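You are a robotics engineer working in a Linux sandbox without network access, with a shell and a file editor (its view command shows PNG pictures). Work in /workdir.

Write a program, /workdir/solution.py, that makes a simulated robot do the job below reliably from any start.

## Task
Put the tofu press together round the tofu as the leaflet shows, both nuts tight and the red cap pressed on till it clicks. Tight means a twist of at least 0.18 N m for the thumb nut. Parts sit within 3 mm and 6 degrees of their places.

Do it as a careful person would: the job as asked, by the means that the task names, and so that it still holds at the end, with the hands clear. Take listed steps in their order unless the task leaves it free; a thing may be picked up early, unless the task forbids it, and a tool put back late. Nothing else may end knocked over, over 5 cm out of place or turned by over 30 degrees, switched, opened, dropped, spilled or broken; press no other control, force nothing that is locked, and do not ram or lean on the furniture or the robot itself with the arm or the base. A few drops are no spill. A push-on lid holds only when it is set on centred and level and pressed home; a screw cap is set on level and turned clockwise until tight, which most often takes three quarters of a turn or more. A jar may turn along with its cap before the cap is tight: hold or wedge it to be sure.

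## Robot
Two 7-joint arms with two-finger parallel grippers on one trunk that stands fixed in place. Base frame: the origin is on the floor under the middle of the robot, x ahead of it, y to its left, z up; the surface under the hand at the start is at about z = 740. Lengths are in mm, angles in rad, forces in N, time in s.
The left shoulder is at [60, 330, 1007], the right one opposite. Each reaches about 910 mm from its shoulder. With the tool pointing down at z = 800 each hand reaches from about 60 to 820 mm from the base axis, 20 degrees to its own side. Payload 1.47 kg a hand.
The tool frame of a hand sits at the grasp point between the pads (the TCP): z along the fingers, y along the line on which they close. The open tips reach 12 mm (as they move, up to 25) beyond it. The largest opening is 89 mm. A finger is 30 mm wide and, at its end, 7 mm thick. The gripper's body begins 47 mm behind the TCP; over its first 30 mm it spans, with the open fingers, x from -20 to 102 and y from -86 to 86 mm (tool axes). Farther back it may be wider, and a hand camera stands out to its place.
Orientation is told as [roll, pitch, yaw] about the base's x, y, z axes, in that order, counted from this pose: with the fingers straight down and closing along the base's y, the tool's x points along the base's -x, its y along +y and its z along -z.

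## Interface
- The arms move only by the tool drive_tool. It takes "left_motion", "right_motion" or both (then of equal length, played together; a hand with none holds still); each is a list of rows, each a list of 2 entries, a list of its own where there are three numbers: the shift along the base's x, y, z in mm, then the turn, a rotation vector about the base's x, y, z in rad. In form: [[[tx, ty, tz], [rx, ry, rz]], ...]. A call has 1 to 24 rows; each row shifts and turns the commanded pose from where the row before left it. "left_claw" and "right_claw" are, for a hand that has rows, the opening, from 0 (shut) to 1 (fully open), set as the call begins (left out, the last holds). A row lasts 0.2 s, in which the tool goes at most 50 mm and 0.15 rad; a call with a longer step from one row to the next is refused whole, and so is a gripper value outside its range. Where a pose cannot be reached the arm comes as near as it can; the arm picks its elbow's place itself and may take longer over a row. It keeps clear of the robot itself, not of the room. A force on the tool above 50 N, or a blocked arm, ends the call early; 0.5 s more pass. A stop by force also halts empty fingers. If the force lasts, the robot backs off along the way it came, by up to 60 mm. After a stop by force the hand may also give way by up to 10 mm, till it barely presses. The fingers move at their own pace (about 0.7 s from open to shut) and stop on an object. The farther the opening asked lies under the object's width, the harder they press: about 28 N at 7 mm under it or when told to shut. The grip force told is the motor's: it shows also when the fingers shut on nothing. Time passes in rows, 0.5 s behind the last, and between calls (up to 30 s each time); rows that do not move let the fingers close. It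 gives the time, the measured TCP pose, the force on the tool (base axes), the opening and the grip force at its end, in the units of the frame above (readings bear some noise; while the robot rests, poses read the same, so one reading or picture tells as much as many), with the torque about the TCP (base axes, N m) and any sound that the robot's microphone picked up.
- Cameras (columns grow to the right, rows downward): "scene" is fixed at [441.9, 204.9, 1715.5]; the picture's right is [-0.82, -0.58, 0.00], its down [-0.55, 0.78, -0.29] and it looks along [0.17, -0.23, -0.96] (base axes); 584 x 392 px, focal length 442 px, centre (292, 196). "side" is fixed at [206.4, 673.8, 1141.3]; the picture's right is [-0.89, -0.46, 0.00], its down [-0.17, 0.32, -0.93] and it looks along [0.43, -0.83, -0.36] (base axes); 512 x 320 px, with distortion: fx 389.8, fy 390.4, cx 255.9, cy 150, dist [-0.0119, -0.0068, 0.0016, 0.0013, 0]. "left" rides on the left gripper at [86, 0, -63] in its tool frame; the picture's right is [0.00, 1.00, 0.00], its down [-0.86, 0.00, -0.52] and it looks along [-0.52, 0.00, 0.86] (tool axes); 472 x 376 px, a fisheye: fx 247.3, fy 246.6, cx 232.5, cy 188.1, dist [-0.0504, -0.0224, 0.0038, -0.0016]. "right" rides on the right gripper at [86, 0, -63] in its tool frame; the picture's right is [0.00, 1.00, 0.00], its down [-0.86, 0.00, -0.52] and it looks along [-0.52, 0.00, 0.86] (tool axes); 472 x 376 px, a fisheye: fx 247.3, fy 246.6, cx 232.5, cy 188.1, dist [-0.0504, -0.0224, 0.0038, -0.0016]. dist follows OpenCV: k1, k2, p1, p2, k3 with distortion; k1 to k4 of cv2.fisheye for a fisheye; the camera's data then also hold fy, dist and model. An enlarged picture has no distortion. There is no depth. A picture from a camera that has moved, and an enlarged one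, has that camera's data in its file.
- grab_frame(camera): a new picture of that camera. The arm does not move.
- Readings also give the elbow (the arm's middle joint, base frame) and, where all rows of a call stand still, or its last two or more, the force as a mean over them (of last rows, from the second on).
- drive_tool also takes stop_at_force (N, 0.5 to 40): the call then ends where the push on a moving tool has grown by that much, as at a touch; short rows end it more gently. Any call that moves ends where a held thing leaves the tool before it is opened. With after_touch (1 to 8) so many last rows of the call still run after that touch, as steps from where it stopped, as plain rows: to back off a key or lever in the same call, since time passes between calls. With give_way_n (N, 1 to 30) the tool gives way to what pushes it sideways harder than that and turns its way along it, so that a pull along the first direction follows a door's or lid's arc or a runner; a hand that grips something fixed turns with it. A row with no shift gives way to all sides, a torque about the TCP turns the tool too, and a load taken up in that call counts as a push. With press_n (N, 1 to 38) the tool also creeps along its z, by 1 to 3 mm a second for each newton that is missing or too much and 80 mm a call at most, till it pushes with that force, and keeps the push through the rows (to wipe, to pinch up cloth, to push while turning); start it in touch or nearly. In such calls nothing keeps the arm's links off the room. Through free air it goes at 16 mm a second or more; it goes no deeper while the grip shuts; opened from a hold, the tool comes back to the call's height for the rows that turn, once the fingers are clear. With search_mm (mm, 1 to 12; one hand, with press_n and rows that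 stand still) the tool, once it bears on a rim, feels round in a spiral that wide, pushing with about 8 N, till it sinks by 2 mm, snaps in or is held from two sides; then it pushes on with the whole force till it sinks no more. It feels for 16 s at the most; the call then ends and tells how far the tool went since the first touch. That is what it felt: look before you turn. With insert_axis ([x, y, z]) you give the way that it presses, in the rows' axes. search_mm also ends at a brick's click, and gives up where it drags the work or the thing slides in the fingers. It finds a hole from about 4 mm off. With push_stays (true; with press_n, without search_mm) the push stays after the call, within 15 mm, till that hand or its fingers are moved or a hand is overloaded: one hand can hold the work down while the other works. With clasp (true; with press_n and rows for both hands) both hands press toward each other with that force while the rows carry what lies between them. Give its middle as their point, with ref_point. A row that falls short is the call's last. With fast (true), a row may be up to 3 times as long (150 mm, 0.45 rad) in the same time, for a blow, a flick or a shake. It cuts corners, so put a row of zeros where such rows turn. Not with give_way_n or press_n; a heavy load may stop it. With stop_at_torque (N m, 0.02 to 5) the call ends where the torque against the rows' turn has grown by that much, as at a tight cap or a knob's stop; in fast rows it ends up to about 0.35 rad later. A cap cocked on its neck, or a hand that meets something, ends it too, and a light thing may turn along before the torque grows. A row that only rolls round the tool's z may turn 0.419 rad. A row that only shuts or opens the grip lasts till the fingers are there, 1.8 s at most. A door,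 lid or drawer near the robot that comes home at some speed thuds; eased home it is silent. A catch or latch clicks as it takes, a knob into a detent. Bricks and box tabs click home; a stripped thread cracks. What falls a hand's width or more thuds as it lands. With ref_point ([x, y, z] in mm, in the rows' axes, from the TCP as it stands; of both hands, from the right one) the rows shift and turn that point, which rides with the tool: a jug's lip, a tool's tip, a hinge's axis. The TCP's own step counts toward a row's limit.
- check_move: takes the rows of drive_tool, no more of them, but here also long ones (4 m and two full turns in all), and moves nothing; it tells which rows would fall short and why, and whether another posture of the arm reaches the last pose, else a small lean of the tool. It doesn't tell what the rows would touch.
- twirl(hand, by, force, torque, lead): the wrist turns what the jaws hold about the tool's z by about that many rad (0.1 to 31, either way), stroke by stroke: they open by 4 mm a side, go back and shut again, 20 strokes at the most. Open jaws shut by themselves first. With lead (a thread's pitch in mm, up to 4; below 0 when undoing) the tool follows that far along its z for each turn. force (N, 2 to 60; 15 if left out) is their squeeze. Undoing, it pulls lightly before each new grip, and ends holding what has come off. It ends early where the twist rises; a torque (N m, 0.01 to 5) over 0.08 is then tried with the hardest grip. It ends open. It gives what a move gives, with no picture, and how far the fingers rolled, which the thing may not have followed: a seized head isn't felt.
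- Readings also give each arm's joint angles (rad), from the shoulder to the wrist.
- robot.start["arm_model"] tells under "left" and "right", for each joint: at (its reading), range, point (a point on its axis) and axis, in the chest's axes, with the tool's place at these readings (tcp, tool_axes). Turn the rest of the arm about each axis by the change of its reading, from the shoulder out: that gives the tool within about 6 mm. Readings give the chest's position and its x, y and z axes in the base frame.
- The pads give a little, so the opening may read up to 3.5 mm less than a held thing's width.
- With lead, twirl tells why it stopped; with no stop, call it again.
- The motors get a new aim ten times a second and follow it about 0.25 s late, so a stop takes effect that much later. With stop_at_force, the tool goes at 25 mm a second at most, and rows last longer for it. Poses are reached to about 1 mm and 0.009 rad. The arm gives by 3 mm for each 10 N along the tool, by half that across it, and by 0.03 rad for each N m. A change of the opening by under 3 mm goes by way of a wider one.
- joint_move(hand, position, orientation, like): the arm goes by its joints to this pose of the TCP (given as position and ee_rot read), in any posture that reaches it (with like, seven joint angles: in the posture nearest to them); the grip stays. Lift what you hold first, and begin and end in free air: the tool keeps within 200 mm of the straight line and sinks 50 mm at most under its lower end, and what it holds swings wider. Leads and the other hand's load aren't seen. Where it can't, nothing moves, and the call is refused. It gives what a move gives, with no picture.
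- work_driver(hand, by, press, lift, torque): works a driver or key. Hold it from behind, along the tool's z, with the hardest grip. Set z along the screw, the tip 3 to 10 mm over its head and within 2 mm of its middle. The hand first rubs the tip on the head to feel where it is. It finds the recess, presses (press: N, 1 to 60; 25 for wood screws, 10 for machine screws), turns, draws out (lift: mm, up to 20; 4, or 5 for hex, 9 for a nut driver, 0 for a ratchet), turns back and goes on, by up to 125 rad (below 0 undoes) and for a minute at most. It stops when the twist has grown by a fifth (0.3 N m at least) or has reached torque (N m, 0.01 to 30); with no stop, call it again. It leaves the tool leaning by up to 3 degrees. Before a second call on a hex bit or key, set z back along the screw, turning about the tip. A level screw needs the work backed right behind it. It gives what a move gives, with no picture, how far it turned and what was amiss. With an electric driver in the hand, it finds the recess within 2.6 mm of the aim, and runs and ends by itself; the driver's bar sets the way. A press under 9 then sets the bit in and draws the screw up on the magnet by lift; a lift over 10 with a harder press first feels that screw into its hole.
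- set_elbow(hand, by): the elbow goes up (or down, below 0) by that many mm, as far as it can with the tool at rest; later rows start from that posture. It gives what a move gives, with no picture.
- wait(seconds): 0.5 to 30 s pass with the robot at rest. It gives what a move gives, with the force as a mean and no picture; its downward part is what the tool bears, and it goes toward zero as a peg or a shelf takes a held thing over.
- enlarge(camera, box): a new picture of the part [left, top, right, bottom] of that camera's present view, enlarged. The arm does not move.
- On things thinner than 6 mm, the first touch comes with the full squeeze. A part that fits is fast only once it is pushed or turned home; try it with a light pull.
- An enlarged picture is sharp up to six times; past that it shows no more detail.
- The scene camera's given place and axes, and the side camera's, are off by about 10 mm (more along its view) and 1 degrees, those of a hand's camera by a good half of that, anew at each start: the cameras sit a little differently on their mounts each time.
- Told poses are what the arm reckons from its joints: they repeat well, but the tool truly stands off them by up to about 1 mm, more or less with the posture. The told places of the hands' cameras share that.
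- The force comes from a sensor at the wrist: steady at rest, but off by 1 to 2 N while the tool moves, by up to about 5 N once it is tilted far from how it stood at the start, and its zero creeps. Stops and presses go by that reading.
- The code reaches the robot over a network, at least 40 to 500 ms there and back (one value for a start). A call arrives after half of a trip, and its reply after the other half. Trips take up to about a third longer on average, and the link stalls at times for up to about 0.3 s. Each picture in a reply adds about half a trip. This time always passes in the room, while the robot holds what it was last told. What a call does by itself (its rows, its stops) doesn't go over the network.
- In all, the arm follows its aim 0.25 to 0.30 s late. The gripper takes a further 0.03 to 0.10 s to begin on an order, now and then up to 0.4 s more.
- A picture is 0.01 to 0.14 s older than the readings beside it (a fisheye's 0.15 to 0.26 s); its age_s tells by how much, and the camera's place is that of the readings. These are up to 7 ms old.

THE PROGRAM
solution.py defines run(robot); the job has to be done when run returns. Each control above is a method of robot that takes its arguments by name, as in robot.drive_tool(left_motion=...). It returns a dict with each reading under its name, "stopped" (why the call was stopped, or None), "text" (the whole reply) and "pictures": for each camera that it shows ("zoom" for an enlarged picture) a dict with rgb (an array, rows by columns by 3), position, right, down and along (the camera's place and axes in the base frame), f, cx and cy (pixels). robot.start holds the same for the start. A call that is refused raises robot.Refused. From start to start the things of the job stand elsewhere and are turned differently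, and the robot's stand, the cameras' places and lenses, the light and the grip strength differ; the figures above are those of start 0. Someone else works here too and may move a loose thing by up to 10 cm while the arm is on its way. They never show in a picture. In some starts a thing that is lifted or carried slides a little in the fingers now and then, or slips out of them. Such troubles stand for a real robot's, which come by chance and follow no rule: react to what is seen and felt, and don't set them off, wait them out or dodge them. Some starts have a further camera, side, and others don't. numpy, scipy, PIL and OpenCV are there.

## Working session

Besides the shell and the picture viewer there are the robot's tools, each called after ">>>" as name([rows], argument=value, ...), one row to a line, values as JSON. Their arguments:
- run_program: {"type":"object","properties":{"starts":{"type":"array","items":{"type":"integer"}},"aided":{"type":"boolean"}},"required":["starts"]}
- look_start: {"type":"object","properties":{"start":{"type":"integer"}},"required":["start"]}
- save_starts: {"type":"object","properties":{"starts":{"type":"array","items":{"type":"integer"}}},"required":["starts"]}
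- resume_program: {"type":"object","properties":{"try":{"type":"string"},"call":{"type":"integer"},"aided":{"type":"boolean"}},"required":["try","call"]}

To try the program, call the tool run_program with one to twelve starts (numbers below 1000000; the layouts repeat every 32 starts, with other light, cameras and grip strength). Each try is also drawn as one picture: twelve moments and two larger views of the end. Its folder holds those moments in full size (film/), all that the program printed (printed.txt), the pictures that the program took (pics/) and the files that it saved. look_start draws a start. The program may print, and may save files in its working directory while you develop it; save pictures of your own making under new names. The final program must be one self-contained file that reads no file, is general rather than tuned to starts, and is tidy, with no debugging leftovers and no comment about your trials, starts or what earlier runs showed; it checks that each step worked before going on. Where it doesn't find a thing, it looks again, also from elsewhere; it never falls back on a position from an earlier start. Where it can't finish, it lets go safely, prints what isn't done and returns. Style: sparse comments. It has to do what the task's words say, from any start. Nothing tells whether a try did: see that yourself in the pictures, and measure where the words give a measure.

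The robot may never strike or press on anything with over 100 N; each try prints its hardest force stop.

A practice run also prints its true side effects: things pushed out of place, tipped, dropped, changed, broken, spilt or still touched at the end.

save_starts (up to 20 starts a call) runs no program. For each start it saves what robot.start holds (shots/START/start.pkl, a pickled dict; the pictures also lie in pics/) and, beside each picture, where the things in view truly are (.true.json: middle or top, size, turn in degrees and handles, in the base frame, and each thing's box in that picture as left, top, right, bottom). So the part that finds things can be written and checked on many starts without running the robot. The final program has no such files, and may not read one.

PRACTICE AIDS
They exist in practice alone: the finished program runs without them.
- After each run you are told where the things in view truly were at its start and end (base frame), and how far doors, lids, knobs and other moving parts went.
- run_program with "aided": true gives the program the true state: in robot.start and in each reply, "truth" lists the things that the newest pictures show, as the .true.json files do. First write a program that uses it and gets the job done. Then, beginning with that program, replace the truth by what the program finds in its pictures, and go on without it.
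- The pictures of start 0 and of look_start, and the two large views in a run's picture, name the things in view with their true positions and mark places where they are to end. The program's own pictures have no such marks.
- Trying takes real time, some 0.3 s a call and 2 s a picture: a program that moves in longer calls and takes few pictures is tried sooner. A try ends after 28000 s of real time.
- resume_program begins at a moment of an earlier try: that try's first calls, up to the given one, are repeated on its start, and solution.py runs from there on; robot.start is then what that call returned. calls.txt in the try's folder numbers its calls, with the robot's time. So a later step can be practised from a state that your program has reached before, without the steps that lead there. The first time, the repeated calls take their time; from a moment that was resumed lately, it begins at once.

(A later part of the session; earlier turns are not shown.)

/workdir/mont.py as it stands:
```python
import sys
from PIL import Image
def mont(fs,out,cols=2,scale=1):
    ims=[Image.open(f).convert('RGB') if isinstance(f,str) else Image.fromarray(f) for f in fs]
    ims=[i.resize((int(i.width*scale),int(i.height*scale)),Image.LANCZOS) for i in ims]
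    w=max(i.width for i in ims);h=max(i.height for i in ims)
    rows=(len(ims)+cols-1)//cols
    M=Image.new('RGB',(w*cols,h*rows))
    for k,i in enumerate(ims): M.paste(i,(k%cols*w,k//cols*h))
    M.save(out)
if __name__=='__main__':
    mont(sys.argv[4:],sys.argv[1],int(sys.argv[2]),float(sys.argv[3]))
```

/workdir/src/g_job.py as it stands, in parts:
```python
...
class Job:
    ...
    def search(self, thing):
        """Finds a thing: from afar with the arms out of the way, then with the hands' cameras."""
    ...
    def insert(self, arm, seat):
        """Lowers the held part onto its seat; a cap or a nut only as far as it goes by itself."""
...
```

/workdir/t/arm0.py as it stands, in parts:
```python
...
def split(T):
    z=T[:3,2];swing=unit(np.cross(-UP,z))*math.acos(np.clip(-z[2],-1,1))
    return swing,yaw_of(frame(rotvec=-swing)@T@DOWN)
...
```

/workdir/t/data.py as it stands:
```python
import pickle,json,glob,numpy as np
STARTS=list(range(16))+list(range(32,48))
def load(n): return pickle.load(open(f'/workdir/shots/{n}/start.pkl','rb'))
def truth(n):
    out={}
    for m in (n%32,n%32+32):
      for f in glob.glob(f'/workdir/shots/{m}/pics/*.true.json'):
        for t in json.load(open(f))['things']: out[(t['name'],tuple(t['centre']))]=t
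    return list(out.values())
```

```bash
cd /workdir && cat t/lib.py t/show.py t/raw.py t/mock.py; python3 -c "
import pickle
s=pickle.load(open('shots/0/start.pkl','rb')) if __import__('os').path.exists('shots/0/start.pkl') else None
import pprint
pprint.pprint(s['arm_model'])"; ls shots
```

```text
import glob,sys,time,pickle
sys.path.insert(0,'/workdir');sys.path.insert(0,'/workdir/t')
for f in sorted(glob.glob('/workdir/src/*.py')): exec(compile(open(f).read(),f,'exec'))
from data import *
from mont import mont
np.set_printoptions(precision=2,suppress=True,linewidth=170)
NAMES={'press base':BASE,'drain grid':GRID,'firm tofu block':TOFU,'tofu mould':MOULD,'press plate':PLATE,'cross bar':BAR,'thumb nut':NUT,'spout cap':CAP,'tofu dish':DISH}
def tpose(t): return flat(t['centre'][0],t['centre'][1],t['foot_top_z'][0],(t['yaw']+(22.5 if 'nut' in t['name'] else 0))*DEG)
def draw(im,view,kind,pose,col=(0,255,255),k=1):
    I=kind.shape.facing(apply(inv(pose),view.pose[:3,3]))
    for p in view.project(pose,kind.shape.edges[I,:3]):
        x,y=np.round((p+.5)*k-.5).astype(int)
        if 0<=y<im.shape[0] and 0<=x<im.shape[1]: im[y,x]=col
exec(open('/workdir/t/lib.py').read())
KINDS={k.name:k for k in (*NAMES.values(),LEAFLET)}
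def getview(run,i):
    d=pickle.load(open(glob.glob(f"/workdir/runs/{int(str(run).split(chr(46))[0]):03d}_start{(str(run).split(chr(46))+[chr(42)])[1]}"+f'/v{int(i):03d}.pkl')[0],'rb'))
    class C: correction=d['corr'];wood=d['wood'];mount=d['mount'] if 'mount' in d else told_pose(d['pic'])
    v=View(d['pic'],C);v.clear=np.unpackbits(d['clear'])[:v.clear.size].reshape(v.clear.shape);return v,d
if __name__=='__main__':
    ims=[]
    for a in sys.argv[2:]:
        r,i=a.split(':') if ':' in a else (sys.argv[1],a)
        v,d=getview(r,i);im=d['pic']['rgb'].copy();held=[a[2] for a in d['arms']]
        for n,p,m in d['things']:
            if p is not None and n not in held: draw(im,v,KINDS[n],p)
        for p,w,n,h in d['arms']:
            if n: draw(im,v,KINDS[n],p@h,(255,0,255))
        im[cv2.morphologyEx(v.clear,cv2.MORPH_GRADIENT,np.ones((2,2)))>0]=(60,60,255);ims.append(im)
    mont(ims,'/workdir/t/a.png',min(len(ims),3))
exec(open('/workdir/t/show.py').read().split("if __name__")[0])
ims=[getview(*a.split(':'))[1]['pic']['rgb'] for a in sys.argv[1:]]
mont(ims,'/workdir/t/a.png',min(len(ims),4))
exec(open('/workdir/t/lib.py').read())
import random
class Mock:
    class Refused(Exception):pass
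    def __init__(s,n):
        s.start=load(n);s.t=0;s.calls=0
def fake_drive(s,rows,**o):
    r=s.robot;r.calls+=1;r.t+=.8+.2*len(rows)
    assert len(rows)<=24
    if s.name+'_claw' in o:
        w=o[s.name+'_claw']*WIDEST;s.width=w;s.squeeze=0
        if w<8: s.width=14;s.squeeze=20
        elif r.job.last and w<r.job.last[1].width: s.width=r.job.last[1].width;s.squeeze=20
    for d,w in rows:
        P=s.pose.copy();P[:3,:3]=frame(rotvec=w)[:3,:3]@P[:3,:3];P[:3,3]+=d
        if s.load and s.load.kind is NUT and o.get('stop_at_force')==3 and (P@s.held)[2,3]<740+134: return {'stopped':'x'}
        s.pose=P
        s.joints[6]+=wrap(s.winding(P)-PI-s.joints[6])
        if abs(s.joints[6])>3.05 or s.slack(P)<-5: print('   LIMIT',s.joints[6],s.slack(P))
        if r.job.table.standing():
            g=r.job.table.gap(hand_bodies(round(s.width))[1],P)
            if g<3: print('   NEAR',round(g,1),P[:3,3])
        if s.load:r.top=max(r.top,(P@s.held)[2,3]-740);r.path.append((s.load.kind,P@s.held))
    return {'stopped':None,'heard':'snap'}
Arm.drive=fake_drive;Arm.can_pass=lambda *a:True;Arm.straighten=lambda s:None
Table.look=lambda *a:None;Table.find=lambda *a:True;Table.follow=lambda *a:True;Table.survey=lambda s:s.standing()
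Job.see_load=lambda *a:None;Job.last=None
Job.screw_down=lambda s,arm,*a:arm.release()
def ver(s,arm,part):part.mounted=True;part.pose=s.base.pose@part.seat;print(f' top{s.robot.top:.0f}',end=' |')
Job.verify=ver
tk=Job.take;ch=Job.choose
def choose(s,*a): s.last=ch(s,*a);return s.last
def take(s,part,d):
    s.robot.top=0;r=tk(s,part,d);arm,g,seat=s.last
    print(f" {part.kind.name} {arm.name[0]} t{g.tilt/DEG:.0f} c{g.cost:.1f}{'' if seat is not None else ' TIP' if g.tips else ' RELAY'}",end='');return r
Job.choose=choose;Job.take=take
db=Job.draw_base
def dbn(s,*a):
    s.last=None;p=s.base.pose[:2,3].copy();db(s,*a);print(' DRAG',s.base.pose[:2,3]-p,end='')
Job.draw_base=dbn
def setup(n):
    R=Mock(n);J=R.job=Job(R);R.top=0;R.path=[];T=J.table
    for t in truth(n):
        k=NAMES[t['name']];p=tpose(t)
        if any(o.kind is k and norm(o.pose[:2,3]-p[:2,3])<5 for o in T.standing()):continue
        next(o for o in (T.base,T.dish,*T.parts) if o.kind is k and o.pose is None).pose=p
    v=View(R.start['pictures']['scene'],T.scene)
    L=fit([v],LEAFLET.shape,[spot(v,LEAFLET,frame((0,0,TABLE),(0,LEAFLET.lean,0)))[0][1]])[1];v.cover(L,LEAFLET.shape.corners,2)
    T.leaflet.pose=shifted(L,T.base.pose[:3,3]-spot(v,BASE,flat(0,0,TABLE))[0][1][:3,3])
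    T.scene.calibrated=True
    for a in J.arms:a.camera.calibrated=True
    return R,J
if __name__=='__main__':
  for n in map(int,sys.argv[1:]):
    R,J=setup(n);t0=time.time();print(n,J.table.leaflet.pose[:2,3].round(),end='');J.assemble();print(f' sim {R.t:.0f}s calls {R.calls} cpu {time.time()-t0:.0f}s')
{'left': {'at': [1.18264,
                 -0.41312,
                 -0.66986,
                 2.09876,
                 -0.25656,
                 1.38056,
                 -2.53649],
          'axis': [[0.0, 0.0, -1.0],
                   [0.9256, 0.3785, 0.0],
                   [0.1519, -0.3715, -0.9159],
                   [0.5103, 0.8231, -0.2492],
                   [-0.8078, 0.5582, 0.1895],
                   [0.5685, 0.8227, -0.0001],
                   [0.0004, -0.0002, 1.0]],
          'point': [[60.0, 330.0, 0.0],
                    [60.0, 330.0, 0.0],
                    [15.5, 438.9, 268.4],
                    [59.9, 416.3, 284.9],
                    [359.4, 233.2, 293.6],
                    [359.4, 233.2, 293.6],
                    [421.9, 190.0, 196.5]],
          'range': [[-3.05433, 3.05433],
                    [-2.02458, 2.05949],
                    [-3.05433, 3.05433],
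                    [-0.05236, 3.15905],
                    [-3.05433, 3.05433],
                    [-1.65806, 3.10669],
                    [-3.05433, 3.05433]],
          'slides': [False, False, False, False, False, False, False],
          'tcp': [421.9, 190.1, 46.7],
          'tool_axes': [[-1.0, -0.0003, 0.0004],
                        [-0.0003, 1.0, 0.0002],
                        [-0.0004, 0.0002, -1.0]]},
 'right': {'at': [-0.98297,
                  0.68399,
                  1.53275,
                  1.72718,
                  -0.69202,
                  1.42611,
                  -2.48186],
           'axis': [[0.0, 0.0, 1.0],
                    [0.8322, 0.5545, 0.0],
                    [0.3504, -0.5259, 0.775],
                    [-0.3978, 0.6655, 0.6315],
                    [0.783, 0.605, -0.1444],
                    [-0.6114, 0.7913, 0.0002],
                    [-0.0002, 0.0, -1.0]],
           'point': [[60.0, -330.0, 0.0],
                     [60.0, -330.0, 0.0],
                     [162.7, -484.1, 227.1],
                     [207.2, -456.3, 225.8],
                     [512.4, -282.9, 235.4],
                     [512.4, -282.9, 235.4],
                     [572.5, -236.5, 138.4]],
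           'range': [[-3.05433, 3.05433],
                     [-2.02458, 2.05949],
                     [-3.05433, 3.05433],
                     [-0.05236, 3.15905],
                     [-3.05433, 3.05433],
                     [-1.65806, 3.10669],
                     [-3.05433, 3.05433]],
           'slides': [False, False, False, False, False, False, False],
           'tcp': [572.5, -236.5, -11.4],
           'tool_axes': [[-1.0, 0.0018, 0.0002],
                         [0.0018, 1.0, 0.0],
                         [-0.0002, 0.0, -1.0]]}}
0
1
10
11
12
13
14
15
2
3
32
33
34
35
36
37
38
39
4
40
41
42
43
44
45
46
47
5
6
7
8
9
```

```bash
cd /workdir && grep -c "leant" runs/018_*/trace.txt; grep -n "blocked" runs/018_start1/trace.txt | cut -c1-400; python3 - <<'E'
import re,glob,numpy as np
for d in sorted(glob.glob('runs/018_*')):
    out={}
    for l in open(d+'/trace.txt'):
        m=re.search(r'\. ([lr]) .* el \[([^\]]*)\]',l)
        if m:
            j=np.array(m.group(2).split(),float); out.setdefault(m.group(1),[]).append(j)
    for h,v in out.items():
        v=np.array(v); print(d[9:],h,len(v),v.min(0),v.max(0))
E
```

```text
runs/018_start1/trace.txt:2
runs/018_start10/trace.txt:0
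runs/018_start11/trace.txt:0
runs/018_start12/trace.txt:0
runs/018_start13/trace.txt:0
runs/018_start14/trace.txt:0
runs/018_start15/trace.txt:0
runs/018_start2/trace.txt:0
runs/018_start3/trace.txt:0
runs/018_start4/trace.txt:0
runs/018_start8/trace.txt:0
runs/018_start9/trace.txt:0
328:[186 357s] !! SETBACK the right hand was stopped: stopped in row 18 (right hand): the arm was blocked
start1 l 199 [-0.49 -1.11 -0.94  0.83 -0.62  0.5 ] [1.03 1.17 0.82 2.58 0.52 1.6 ]
start1 r 55 [-2.47 -0.92 -0.44  0.73 -1.04 -0.1 ] [0.74 1.21 2.52 2.65 0.32 1.58]
start10 l 62 [-0.87 -1.02 -0.61  0.71 -0.62  0.44] [0.93 1.22 0.98 2.58 0.34 1.53]
start10 r 137 [-0.14 -0.93 -1.    0.42 -0.36  0.02] [1.83 1.26 0.45 2.58 0.68 1.9 ]
start11 l 95 [-0.33 -1.1  -0.9   1.1  -0.55  0.59] [1.02 0.9  0.67 2.59 0.5  1.59]
start11 r 133 [-0.35 -0.92 -0.43  0.71 -0.46  0.43] [0.75 1.37 0.77 2.59 0.32 1.65]
start12 r 106 [-0.33 -1.04 -0.59  0.76 -0.62  0.43] [0.95 1.16 0.98 2.59 0.28 1.55]
start12 l 112 [-0.14 -0.89 -0.52  0.73 -0.35  0.64] [0.86 1.26 0.56 2.59 0.57 1.46]
start13 l 30 [-0.14 -0.88 -0.34  0.69 -0.26  0.78] [0.69 0.95 0.28 2.59 0.28 1.5 ]
start13 r 220 [-0.6  -1.04 -0.65  0.69 -0.61 -0.07] [0.84 1.32 0.74 2.58 0.5  1.57]
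start14 r 176 [-0.81 -1.   -0.62  0.73 -0.54  0.46] [0.86 1.09 1.09 2.59 0.47 1.52]
start14 l 431 [-2.56 -1.02 -1.34  0.7  -2.    0.22] [1.72 1.21 2.57 2.73 0.91 1.99]
start15 r 181 [-0.31 -1.04 -0.59  0.68 -0.65  0.53] [0.74 1.24 0.64 2.59 0.52 1.55]
start15 l 96 [-0.07 -1.11 -0.78  0.68 -0.57  0.29] [1.49 1.34 0.31 2.58 1.49 1.61]
start2 r 90 [-0.09 -1.08 -0.62  0.74 -0.54  0.87] [0.79 1.08 0.24 2.58 0.5  1.58]
start2 l 145 [-0.66 -1.08 -0.64  0.72 -0.54  0.19] [0.85 1.14 0.63 2.66 0.44 1.58]
start3 l 52 [-0.12 -1.09 -0.71  1.09 -0.54  0.61] [1.   1.04 0.2  2.59 0.7  1.59]
start3 r 84 [-2.13 -0.91 -0.64  1.15 -0.95 -0.03] [1.01 1.32 2.42 2.92 0.46 1.81]
start4 r 84 [-0.09 -1.2  -1.83  0.71 -0.88  0.62] [2.78 0.96 0.14 2.59 0.42 1.68]
start4 l 217 [-2.4  -0.94 -0.47  0.7  -1.25  0.26] [0.81 1.12 2.49 2.79 0.36 1.62]
start8 l 116 [-0.13 -1.02 -0.65  0.81 -0.48  0.14] [1.26 1.18 0.51 2.59 0.45 1.54]
start8 r 118 [-0.19 -1.04 -0.58  0.82 -0.5   0.64] [0.94 1.2  0.57 2.59 0.28 1.55]
start9 r 41 [-0.16 -0.89 -0.5   0.72 -0.3   0.58] [0.89 1.06 0.26 2.59 0.32 1.49]
start9 l 120 [-0.16 -1.1  -0.89  0.84 -0.58  0.61] [1.09 1.2  0.43 2.59 0.47 1.63]
```

```bash
cd /workdir && grep -n " \. r " runs/018_start1/trace.txt | sed 's/F \[.*j7/ j7/' | cut -c1-200 | head -90
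```

```text
3:[2 7s]   . r 14 [ -62.8 -251.9  -84.7]  [299.7, -399.9, 1007.2]  j7 -1.742 el [ 0.35 -0.92 -0.44  2.57 -0.35  1.46] 
4:[3 9s]   . r joint_move [0. 0. 0.]  [299.5, -399.9, 1006.5]  j7 -2.005 el [-0.06 -0.83 -0.16  2.59 -0.12  1.38] 
65:[29 55s]   . r 22 [299.8 500.9 -66.5]  [599.0, 101.4, 940.9]  j7 -2.234 el [ 0.58  0.93  0.23  0.75 -0.19  1.48] 
68:[31 60s]   . r 13 [-5.2  3.2 -0.9]  [593.5, 105.2, 939.9]  j7 -1.122 el [ 0.65  0.91  0.08  0.76 -0.06  1.47] 
73:[33 65s]   . r 13 [ 21.  -26.8   0.1]  [614.2, 78.1, 940.1]  j7 -0.061 el [ 0.67  0.9  -0.08  0.78  0.07  1.46] 
78:[35 70s]   . r 13 [ 20.1 -28.6  -0.1]  [634.1, 49.4, 939.6]  j7 0.991 el [ 0.69  0.92 -0.24  0.77  0.19  1.47] 
83:[37 74s]   . r 13 [-0.   3.3  0.4]  [634.1, 52.9, 940.4]  j7 2.107 el [ 0.74  0.95 -0.39  0.73  0.32  1.5 ] 
89:[40 81s]   . r 21 [158.2 -64.2 -88.8]  [792.2, -11.1, 850.8]  j7 0.002 el [ 0.47  0.98 -0.1   1.1   0.09  0.54] 
90:[41 83s]   . r 1 [0. 0. 0.] {'right_claw': 38.0} [792.5, -11.5, 851.1]  j7 -0.01 el [ 0.47  0.98 -0.09  1.1   0.09  0.54] 
95:[44 85s]   . r 4 [  1.2   4.4 -52.5]  [793.2, -6.6, 799.4]  j7 -0.002 el [ 0.47  1.08 -0.09  1.07  0.09  0.47] 
96:[45 87s]   . r 2 [ 0.3 -0.3 -2.4]  [794.1, -7.4, 796.2]  j7 -0.003 el [ 0.47  1.09 -0.09  1.06  0.09  0.47] 
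99:[47 90s]   . r 9 [ 11.4   5.  -21.6] {'stop_at_force': 4} [805.7, -2.1, 774.7]  j7 0.003 el [ 0.46  1.21 -0.08  0.9   0.09  0.51] 
100:[48 91s]   . r 1 [0. 0. 0.] {'right_claw': 13.0} [805.8, -2.0, 775.0]  j7 0.003 el [ 0.46  1.21 -0.08  0.9   0.09  0.51] 
101:[49 93s]   . r 6 [ 0.  0. 25.] {'stop_at_force': 8} [805.5, -1.7, 799.7]  j7 0.005 el [ 0.46  1.16 -0.09  0.93  0.09  0.54] 
108:[53 99s]   . r 15 [-273.7  -62.1   -6.1]  [532.2, -64.3, 793.7]  j7 -0.798 el [-0.13  0.45  0.64  2.35  0.28 -0.05] 
109:[54 102s]   . r 13 [  0.   0. -24.] {'stop_at_force': 2.5} [532.4, -64.1, 775.3]  j7 -0.805 el [-0.11  0.51  0.61  2.35  0.27 -0.1 ] stopped in row 13 (right hand): the force on 
110:[55 104s]   . r 1 [0. 0. 0.] {'right_claw': 32.0} [532.3, -64.0, 775.3]  j7 -0.805 el [-0.11  0.51  0.61  2.35  0.27 -0.1 ] 
111:[56 106s]   . r 5 [ 0.  0. 65.]  [532.1, -63.9, 840.1]  j7 -0.773 el [-0.22  0.31  0.72  2.36  0.31  0.07] 
113:[57 130s]   . r 19 [-232.2 -336.1  166.9]  [299.5, -400.7, 1007.1]  j7 -1.011 el [-0.67 -0.85  0.28  2.58  0.21  1.4 ] 
244:[135 265s]   . r 18 [ 348.8  128.9 -123.4]  [648.6, -271.6, 883.4]  j7 0.532 el [-0.54  0.49  0.74  1.83 -0.49  0.82] 
245:[136 266s]   . r 1 [0. 0. 0.] {'right_claw': 76.0} [648.5, -271.5, 883.5]  j7 0.532 el [-0.54  0.48  0.74  1.83 -0.49  0.82] 
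250:[139 269s]   . r 4 [  5.    4.7 -52.7]  [653.6, -267.0, 830.8]  j7 0.588 el [-0.47  0.58  0.66  1.84 -0.58  0.72] 
251:[140 270s]   . r 2 [-0.1  0.1 -2. ]  [653.6, -267.2, 828.7]  j7 0.585 el [-0.47  0.59  0.66  1.84 -0.58  0.72] 
254:[142 274s]   . r 11 [  5.4  -0.  -31.7] {'stop_at_force': 4} [658.8, -267.0, 797.4]  j7 0.627 el [-0.45  0.66  0.63  1.82 -0.65  0.68] 
255:[143 276s]   . r 1 [0. 0. 0.] {'right_claw': 52.0} [658.8, -267.3, 797.4]  j7 0.627 el [-0.45  0.66  0.63  1.82 -0.65  0.68] 
256:[144 278s]   . r 6 [ 0.  0. 25.] {'stop_at_force': 8} [659.1, -267.2, 822.2]  j7 0.595 el [-0.47  0.62  0.66  1.82 -0.61  0.72] 
262:[147 284s]   . r 21 [-28.4 361.6  73.6]  [630.2, 94.4, 896.1]  j7 -0.754 el [ 0.18  1.09  0.96  0.91 -0.7   1.33] 
267:[149 286s]   . r 3 [  1.6   0.1 -16.9]  [631.8, 94.3, 878.8]  j7 -0.775 el [ 0.18  1.11  0.95  0.92 -0.7   1.3 ] 
268:[150 287s]   . r 2 [ 0.   0.1 -1.8]  [631.8, 94.5, 877.8]  j7 -0.775 el [ 0.17  1.11  0.95  0.93 -0.7   1.3 ] 
269:[151 293s]   . r 24 [  0.    0.  -35.4] {'stop_at_force': 3} [632.4, 93.9, 840.9]  j7 -0.768 el [ 0.16  1.14  0.93  0.98 -0.72  1.22] 
270:[152 295s]   . r 13 [  0.    0.  -19.2] {'stop_at_force': 3} [631.9, 94.2, 832.1]  j7 -0.764 el [ 0.16  1.15  0.92  0.99 -0.72  1.2 ] stopped in row 8 (right hand): the force on t
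271:[153 297s]   . r 5 [ 0.   0.  64.1]  [631.9, 93.9, 896.9]  j7 -0.78 el [ 0.19  1.08  0.93  0.9  -0.67  1.32] 
272:[154 299s]   . r 5 [-0.1  0.6 -0.7]  [631.4, 94.9, 895.7]  j7 -0.787 el [ 0.2   1.09  0.93  0.89 -0.68  1.33] 
277:[156 301s]   . r 3 [  0.5  -0.2 -12.2]  [632.2, 94.5, 883.5]  j7 -0.775 el [ 0.19  1.09  0.92  0.91 -0.68  1.3 ] 
278:[157 302s]   . r 2 [-0.1  0.1 -2. ]  [632.5, 94.6, 880.9]  j7 -0.775 el [ 0.19  1.1   0.92  0.92 -0.68  1.3 ] 
279:[158 307s]   . r 24 [  0.    0.  -35.6] {'stop_at_force': 3} [632.5, 94.8, 845.4]  j7 -0.766 el [ 0.18  1.13  0.9   0.97 -0.69  1.22] 
280:[159 311s]   . r 12 [  0.    0.  -17.8] {'stop_at_force': 3} [632.0, 94.6, 831.4]  j7 -0.764 el [ 0.18  1.14  0.89  0.98 -0.69  1.2 ] stopped in row 12 (right hand): the force on 
281:[160 312s]   . r 1 [0. 0. 0.] {'right_claw': 70.0} [632.1, 94.7, 831.3]  j7 -0.764 el [ 0.18  1.14  0.89  0.98 -0.69  1.2 ] 
282:[161 314s]   . r 5 [ 0.  0. 65.]  [631.6, 95.3, 896.5]  j7 -0.789 el [ 0.22  1.08  0.89  0.88 -0.65  1.33] 
292:[165 322s]   . r 12 [ -71.6 -225.8  -37.3]  [560.1, -131.4, 859.6]  j7 -1.037 el [-0.43  0.59  1.01  1.87 -0.77  1.1 ] 
293:[166 323s]   . r 1 [0. 0. 0.] {'right_claw': 78.0} [560.1, -131.3, 859.7]  j7 -1.037 el [-0.43  0.59  1.01  1.87 -0.77  1.1 ] 
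297:[169 327s]   . r 4 [  1.    1.4 -53.7]  [561.9, -129.9, 805.8]  j7 -0.974 el [-0.37  0.7   0.94  1.88 -0.88  1.03] 
298:[170 328s]   . r 2 [-0.4 -0.  -1.9]  [561.7, -129.7, 803.6]  j7 -0.97 el [-0.37  0.7   0.94  1.88 -0.88  1.03] 
301:[172 331s]   . r 9 [  1.3  -4.7 -24.7] {'stop_at_force': 4} [562.6, -134.5, 779.8]  j7 -0.951 el [-0.35  0.73  0.89  1.89 -0.92  0.98] 
302:[173 333s]   . r 1 [0. 0. 0.] {'right_claw': 53.0} [562.6, -134.4, 780.4]  j7 -0.956 el [-0.36  0.73  0.9   1.89 -0.92  0.98] 
303:[174 335s]   . r 6 [ 0.  0. 25.] {'stop_at_force': 8} [562.1, -134.1, 804.9]  j7 -0.988 el [-0.38  0.69  0.94  1.89 -0.87  1.01] 
309:[177 341s]   . r 19 [ 69.3 228.3  86.9]  [632.2, 93.9, 891.8]  j7 -2.164 el [ 0.19  1.05  1.    1.03 -0.98  1.31] 
314:[179 343s]   . r 3 [  0.    0.6 -17. ]  [631.8, 94.1, 874.3]  j7 -2.138 el [ 0.16  1.08  1.03  1.08 -1.03  1.28] 
315:[180 344s]   . r 2 [ 0.2  0.2 -1.8]  [632.0, 93.8, 873.2]  j7 -2.136 el [ 0.16  1.08  1.03  1.08 -1.04  1.28] 
316:[181 348s]   . r 14 [  0.    0.  -20.4] {'stop_at_force': 3} [632.0, 94.8, 856.5]  j7 -2.128 el [ 0.16  1.1   1.01  1.09 -1.04  1.25] stopped in row 14 (right hand): the force on 
317:[182 349s]   . r 1 [0. 0. 0.] {'right_claw': 72.0} [631.9, 94.7, 856.5]  j7 -2.128 el [ 0.16  1.1   1.01  1.09 -1.04  1.25] 
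318:[183 351s]   . r 5 [ 0.  0. 65.]  [631.5, 94.7, 921.2]  j7 -2.185 el [ 0.2   1.03  1.03  0.99 -0.98  1.36] 
327:[186 357s]   . r 22 [-331.6 -494.7   85.8]  [357.2, -314.8, 923.6]  j7 -1.374 el [-2.04  0.99  2.24  2.65 -0.76  1.3 ] stopped in row 18 (right hand): the arm was b the right forearm leant on some
330:[187 361s]   . r 12 [-57.3 -85.2  83.4]  [299.8, -400.1, 1007.5]  j7 -0.756 el [-2.47  1.07  2.52  2.54 -0.53  1.58]  the right forearm leant on something, up to 19 N hardest press of base, trunk 
331:[188 365s]   . r joint_move [0. 0. 0.]  [299.9, -400.0, 1007.3]  j7 -1.127 el [ 0.12 -0.85 -0.29  2.58 -0.22  1.41]  hardest press of base, trunk or arm so far: 38 N stops so far: 1
```

```bash
cd /workdir && sed -n 183,190p runs/018_start1/calls.txt | cut -c1-200; cat > solution.py <<'E'
import numpy as np
def run(robot):
    def show(r): print(r['time_s'], r['right_position'], r['right_ee_rot'], r['right_joint angles'], r['right_elbow'], r.get('stopped'), [l for l in r['text'].split('\n') if not l.startswith(('left_','right_','chest','time'))] if 'text' in r else '')
    show(robot.start)
    for by in (30, 200, 200):
        try: show(robot.set_elbow(hand='right', by=by))
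        except robot.Refused as e: print('refused', e)
    show(robot.drive_tool(right_motion=[[[-331/20,-494/20,85/20],[0,0,0]]]*20))
    for by in (200,):
        try: show(robot.set_elbow(hand='right', by=by))
        except robot.Refused as e: print('refused', e)
    show(robot.drive_tool(right_motion=[[[348/20,129/20,-100/20],[0,0,0.08]]]*20))
    for by in (200,):
        try: show(robot.set_elbow(hand='right', by=by))
        except robot.Refused as e: print('refused', e)
    show(robot.drive_tool(right_motion=[[[-280/20,200/20,30/20],[0,0,0.08]]]*20))
    for by in (200,):
        try: show(robot.set_elbow(hand='right', by=by))
        except robot.Refused as e: print('refused', e)
E
```

```text
183 350.8 s drive_tool
184 351.1 s enlarge
185 351.7 s enlarge
186 357.4 s drive_tool
187 360.6 s drive_tool
188 365.2 s joint_move
189 365.4 s enlarge
190 367.6 s drive_tool
```

>>> resume_program(try="018_start1", call=185, aided=true)

```text
start 1: the program ran to its end; ended at 369 s after 9 calls; force stops 0; side effects: none; picture: runs/019_start1/film.png
truly, at the start (base frame, mm): press base middle [639.0, 96.0, 807.0], turned 94.0 degrees; drain grid middle [563.0, 379.0, 748.0], turned 118.0 degrees; firm tofu block middle [498.0, 210.0, 758.0], turned -93.0 degrees; tofu mould middle [659.0, -266.0, 769.0], turned -5.0 degrees; press plate middle [563.0, -132.0, 757.0], turned 23.0 degrees; cross bar middle [799.0, 290.0, 748.0], turned -98.0 degrees; thumb nut middle [516.0, 92.0, 749.0], turned 166.0 degrees; thumb nut middle [425.0, 7.0, 749.0], turned 28.0 degrees; spout cap middle [806.0, -1.0, 750.0], turned 56.0 degrees; tofu dish middle [695.0, 310.0, 745.0], turned -90.0 degrees
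truly, at the end (base frame, mm): press base middle [639.0, 96.0, 807.0], turned 94.0 degrees; drain grid middle [631.0, 95.0, 772.0], turned 94.0 degrees; firm tofu block middle [632.0, 95.0, 798.0], turned -86.0 degrees; tofu mould middle [631.0, 95.0, 799.0], turned 94.0 degrees; press plate middle [630.0, 95.0, 833.0], turned 94.0 degrees; cross bar middle [799.0, 290.0, 748.0], turned -98.0 degrees; thumb nut middle [516.0, 92.0, 749.0], turned 166.0 degrees; thumb nut middle [425.0, 7.0, 749.0], turned 28.0 degrees; spout cap middle [684.0, 148.0, 780.0], turned 104.0 degrees
1, 1.232, -2.293] [289.0, -215.1, 1157.8] None []
354.5 [632.1, 94.3, 921.7] [0.003, -0.188, 0.065] [0.414, 0.857, 0.476, 1.025, -0.503, 1.199, -2.337] [280.8, -207.0, 1164.0] None ['right hand out of reach, approached as far as the arm can: row 1']
355.7 [632.2, 94.7, 922.0] [0.005, -0.189, 0.063] [0.548, 0.82, 0.218, 1.031, -0.29, 1.159, -2.421] [267.3, -189.9, 1169.0] None ['right hand out of reach, approached as far as the arm can: row 1']
360.5 [299.5, -399.3, 1005.4] [0.009, -0.192, 0.063] [0.52, -1.234, -0.552, 2.684, -0.553, 1.442, -2.92] [-154.0, -484.0, 1146.0] None ["right joints allow a turn about the tool's z of: [6.283, -0.873]"]
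361.8 [299.9, -399.2, 1005.5] [0.004, -0.187, 0.064] [0.333, -1.138, -0.456, 2.698, -0.422, 1.354, -3.061] [-165.0, -431.9, 1173.1] None ['right hand out of reach, approached as far as the arm can: row 1']
363.8 [377.2, -372.5, 982.8] [0.009, -0.185, 0.408] [0.906, -1.084, -0.834, 2.56, -0.721, 1.321, -3.061] [-58.9, -545.0, 1175.0] stopped in row 6 (right hand): the arm was blocked (forearm on something outside); the commanded pose is now the measured one ["right joints allow a turn about the tool's z of: [6.283, -0.349]", 'the right forearm leant on something, up to 32 N', 'stops so far: 1', 'stopped in row 6 (right hand): the arm was blocked (forearm on something outside); the commanded pose is now the measured one']
364.9 [377.4, -372.3, 982.5] [0.009, -0.185, 0.407] [0.908, -1.084, -0.834, 2.562, -0.723, 1.318, -3.061] [-58.9, -545.0, 1175.0] None ['right hand out of reach, approached as far as the arm can: row 1', 'the right forearm leant on something, up to 19 N', 'stops so far: 1']
367.2 [372.6, -370.1, 977.1] [-0.009, -0.168, 0.435] [0.913, -1.093, -0.831, 2.58, -0.738, 1.333, -3.065] [-59.1, -546.9, 1173.0] stopped in row 2 (right hand): the arm was blocked; the commanded pose is now the measured one ["right joints allow a turn about the tool's z of: [6.283, -0.349]", 'the right forearm leant on something, up to 135 N', 'hardest press of base, trunk or arm so far: 131 N', 'stops so far: 2', 'stopped in row 2 (right hand): the arm was blocked; the commanded pose is now the measured one']
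368.8 [372.4, -369.3, 976.8] [0.0, -0.168, 0.424] [0.913, -1.091, -0.834, 2.578, -0.733, 1.332, -3.058] [-58.0, -547.0, 1173.1] None ['right hand out of reach, approached as far as the arm can: row 1', 'the right forearm leant on something, up to 52 N', 'hardest press of base, trunk or arm so far: 131 N', 'stops so far: 2']
```

View /workdir/runs/019_start1/film.png

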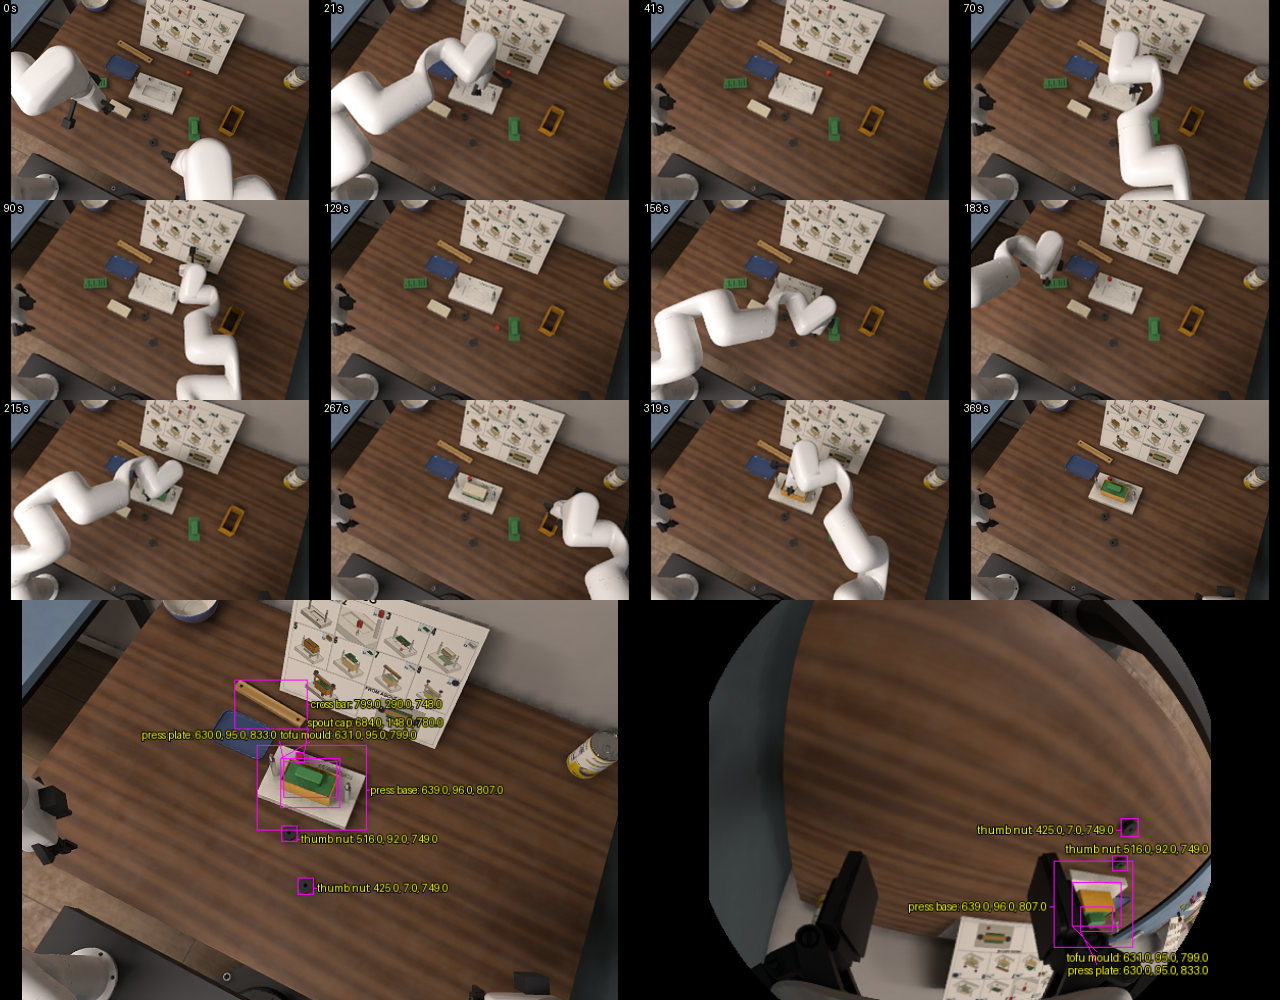

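```bash
cd /workdir && cat t/data.py mont.py; python3 - <<'E'
import sys; sys.path.insert(0,'t')
from data import *
import numpy as np
from mont import mont
ims=[]
for n in list(range(16))+list(range(32,48)):
    s=load(n); print(n, s['left_elbow'], s['right_elbow'], s['left_position'], s['right_position'], s['chest position'], list(s['pictures']))
    if n<16: ims.append(s['pictures']['scene']['rgb'])
mont(ims,'t/a.png',4)
E
```

```text
import pickle,json,glob,numpy as np
STARTS=list(range(16))+list(range(32,48))
def load(n): return pickle.load(open(f'/workdir/shots/{n}/start.pkl','rb'))
def truth(n):
    out={}
    for m in (n%32,n%32+32):
      for f in glob.glob(f'/workdir/shots/{m}/pics/*.true.json'):
        for t in json.load(open(f))['things']: out[(t['name'],tuple(t['centre']))]=t
    return list(out.values())
import sys
from PIL import Image
def mont(fs,out,cols=2,scale=1):
    ims=[Image.open(f).convert('RGB') if isinstance(f,str) else Image.fromarray(f) for f in fs]
    ims=[i.resize((int(i.width*scale),int(i.height*scale)),Image.LANCZOS) for i in ims]
    w=max(i.width for i in ims);h=max(i.height for i in ims)
    rows=(len(ims)+cols-1)//cols
    M=Image.new('RGB',(w*cols,h*rows))
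    for k,i in enumerate(ims): M.paste(i,(k%cols*w,k//cols*h))
    M.save(out)
if __name__=='__main__':
    mont(sys.argv[4:],sys.argv[1],int(sys.argv[2]),float(sys.argv[3]))
0 [60.0, 416.0, 1291.9] [207.2, -456.0, 1233.2] [421.6, 190.4, 1053.6] [572.5, -236.2, 995.6] [-0.0, 0.0, 1006.9] ['scene', 'right', 'left', 'side']
1 [26.9, 373.1, 1300.0] [30.9, -412.0, 1292.1] [417.5, 198.3, 1064.6] [362.7, -148.1, 1091.7] [-0.1, -0.0, 1007.0] ['scene', 'right', 'left', 'side']
2 [87.1, 476.1, 1265.1] [89.9, -310.0, 1302.9] [412.3, 211.0, 1090.1] [454.0, -92.0, 1009.7] [-0.0, 0.0, 1007.0] ['scene', 'right', 'left', 'side']
3 [74.1, 504.0, 1247.9] [53.0, -297.9, 1302.9] [399.5, 233.8, 1052.0] [387.4, -560.5, 1091.5] [-0.1, -0.1, 1006.9] ['scene', 'right', 'left', 'side']
4 [34.1, 420.9, 1289.1] [85.0, -439.2, 1283.1] [361.3, 151.2, 1087.6] [424.9, -183.8, 1077.0] [-0.0, -0.1, 1007.0] ['scene', 'right', 'left', 'side']
5 [65.1, 340.8, 1304.0] [92.0, -406.9, 1293.0] [440.1, 141.4, 1030.8] [436.0, -157.1, 1005.7] [0.0, -0.0, 1007.0] ['scene', 'right', 'left', 'side']
6 [37.0, 361.1, 1302.1] [28.0, -531.9, 1223.1] [377.0, 104.3, 1068.8] [359.5, -290.2, 1085.3] [-0.2, 0.1, 1007.1] ['scene', 'right', 'left', 'side']
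7 [88.0, 427.9, 1286.8] [79.1, -451.1, 1277.9] [479.8, 264.1, 995.3] [419.0, -196.7, 1076.5] [-0.0, -0.0, 1006.9] ['scene', 'right', 'left', 'side']
8 [64.2, 341.9, 1304.2] [68.1, -473.0, 1268.1] [440.8, 141.6, 1032.9] [407.5, -218.0, 1064.9] [-0.0, 0.0, 1007.0] ['scene', 'right', 'left', 'side']
9 [26.0, 373.0, 1300.0] [74.0, -338.0, 1303.9] [417.0, 201.2, 1068.7] [445.2, -126.3, 1046.6] [0.2, 0.2, 1007.0] ['scene', 'right', 'left', 'side']
10 [41.0, 380.1, 1300.0] [34.2, -410.1, 1293.1] [374.9, 114.1, 1071.8] [364.5, -143.8, 1090.3] [-0.1, -0.1, 1006.8] ['scene', 'right', 'left', 'side']
11 [-2.0, 393.8, 1290.9] [74.0, -350.8, 1304.0] [395.9, 239.9, 1043.9] [442.6, -135.4, 1060.4] [-0.1, 0.0, 1007.0] ['scene', 'right', 'left', 'side']
12 [38.3, 363.7, 1302.1] [79.0, -451.9, 1278.2] [425.2, 183.4, 1064.9] [419.9, -194.8, 1036.9] [-0.0, -0.0, 1007.0] ['scene', 'right', 'left', 'side']
13 [77.0, 328.9, 1304.2] [59.1, -487.2, 1260.0] [447.8, 117.1, 1053.6] [395.4, -240.6, 1095.0] [0.1, -0.0, 1007.0] ['scene', 'right', 'left', 'side']
14 [59.1, 429.1, 1288.1] [92.1, -377.9, 1299.0] [437.9, 231.5, 1055.9] [495.3, -247.0, 1007.1] [0.2, 0.0, 1007.0] ['scene', 'right', 'left', 'side']
15 [45.1, 396.1, 1297.1] [65.8, -477.1, 1264.9] [371.3, 124.8, 1092.8] [405.9, -222.6, 1056.4] [-0.0, -0.0, 1007.0] ['scene', 'right', 'left', 'side']
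32 [71.9, 342.8, 1303.9] [88.1, -437.0, 1283.0] [442.9, 133.6, 1035.0] [427.4, -177.5, 1048.8] [-0.0, 0.1, 1007.1] ['scene', 'right', 'left', 'side']
33 [8.9, 422.0, 1285.9] [80.9, -318.0, 1304.1] [350.8, 174.4, 1097.6] [449.5, -111.3, 999.8] [0.1, 0.1, 1006.9] ['scene', 'right', 'left', 'side']
34 [12.0, 385.9, 1296.1] [75.9, -337.1, 1303.9] [406.1, 221.7, 1029.5] [444.9, -127.3, 1016.3] [-0.1, 0.1, 1007.0] ['scene', 'right', 'left', 'side']
35 [81.0, 489.1, 1257.1] [83.1, -317.0, 1303.1] [407.1, 219.9, 1062.0] [450.5, -106.8, 1005.1] [0.0, -0.0, 1007.1] ['scene', 'right', 'left', 'side']
36 [75.9, 340.9, 1304.1] [60.3, -485.9, 1261.0] [444.8, 129.0, 1020.7] [400.0, -233.0, 1060.4] [-0.0, -0.0, 1007.1] ['scene', 'right', 'left', 'side']
37 [46.1, 358.0, 1302.9] [91.0, -409.0, 1292.1] [429.8, 171.7, 1052.5] [435.3, -156.5, 1034.9] [-0.0, -0.1, 1006.9] ['scene', 'right', 'left', 'side']
38 [79.1, 318.1, 1304.1] [163.0, -485.8, 1239.2] [449.4, 112.3, 1008.4] [556.7, -320.5, 992.1] [-0.0, -0.1, 1007.1] ['scene', 'right', 'left', 'side']
39 [26.0, 374.0, 1300.0] [49.0, -304.0, 1303.0] [417.2, 201.9, 1062.3] [355.1, -601.5, 1070.2] [-0.2, -0.1, 1007.1] ['scene', 'right', 'left', 'side']
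40 [30.0, 430.1, 1286.0] [92.0, -412.8, 1291.0] [356.7, 161.5, 1092.4] [433.7, -163.0, 997.9] [0.2, -0.1, 1007.1] ['scene', 'right', 'left', 'side']
41 [150.9, 86.9, 1152.1] [38.9, -370.1, 1301.0] [489.3, 327.6, 993.6] [376.1, -109.6, 1087.9] [0.0, -0.1, 1007.0] ['scene', 'right', 'left', 'side']
42 [38.9, 364.0, 1302.0] [156.9, -432.0, 1268.8] [425.8, 181.6, 1052.7] [505.6, -188.3, 987.8] [-0.2, 0.0, 1006.9] ['scene', 'right', 'left', 'side']
43 [28.0, 430.9, 1285.1] [89.9, -416.0, 1290.0] [355.7, 164.0, 1096.0] [433.6, -162.7, 1032.9] [0.1, -0.0, 1007.2] ['scene', 'right', 'left', 'side']
44 [62.1, 344.0, 1304.0] [72.0, -471.0, 1268.8] [438.8, 146.1, 1026.9] [411.4, -212.4, 1042.9] [0.1, -0.1, 1006.8] ['scene', 'right', 'left', 'side']
45 [43.0, 402.2, 1294.9] [35.0, -412.0, 1292.1] [368.8, 131.3, 1095.2] [364.9, -142.7, 1081.8] [-0.1, -0.0, 1007.1] ['scene', 'right', 'left', 'side']
46 [20.9, 376.0, 1298.0] [92.0, -412.8, 1291.0] [412.1, 210.9, 1095.2] [433.3, -162.0, 994.5] [-0.1, -0.0, 1006.9] ['scene', 'right', 'left', 'side']
47 [44.0, 359.9, 1302.9] [125.1, -498.7, 1244.0] [428.3, 176.5, 1017.5] [439.0, -223.0, 1077.4] [-0.1, 0.0, 1006.9] ['scene', 'right', 'left', 'side']
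```

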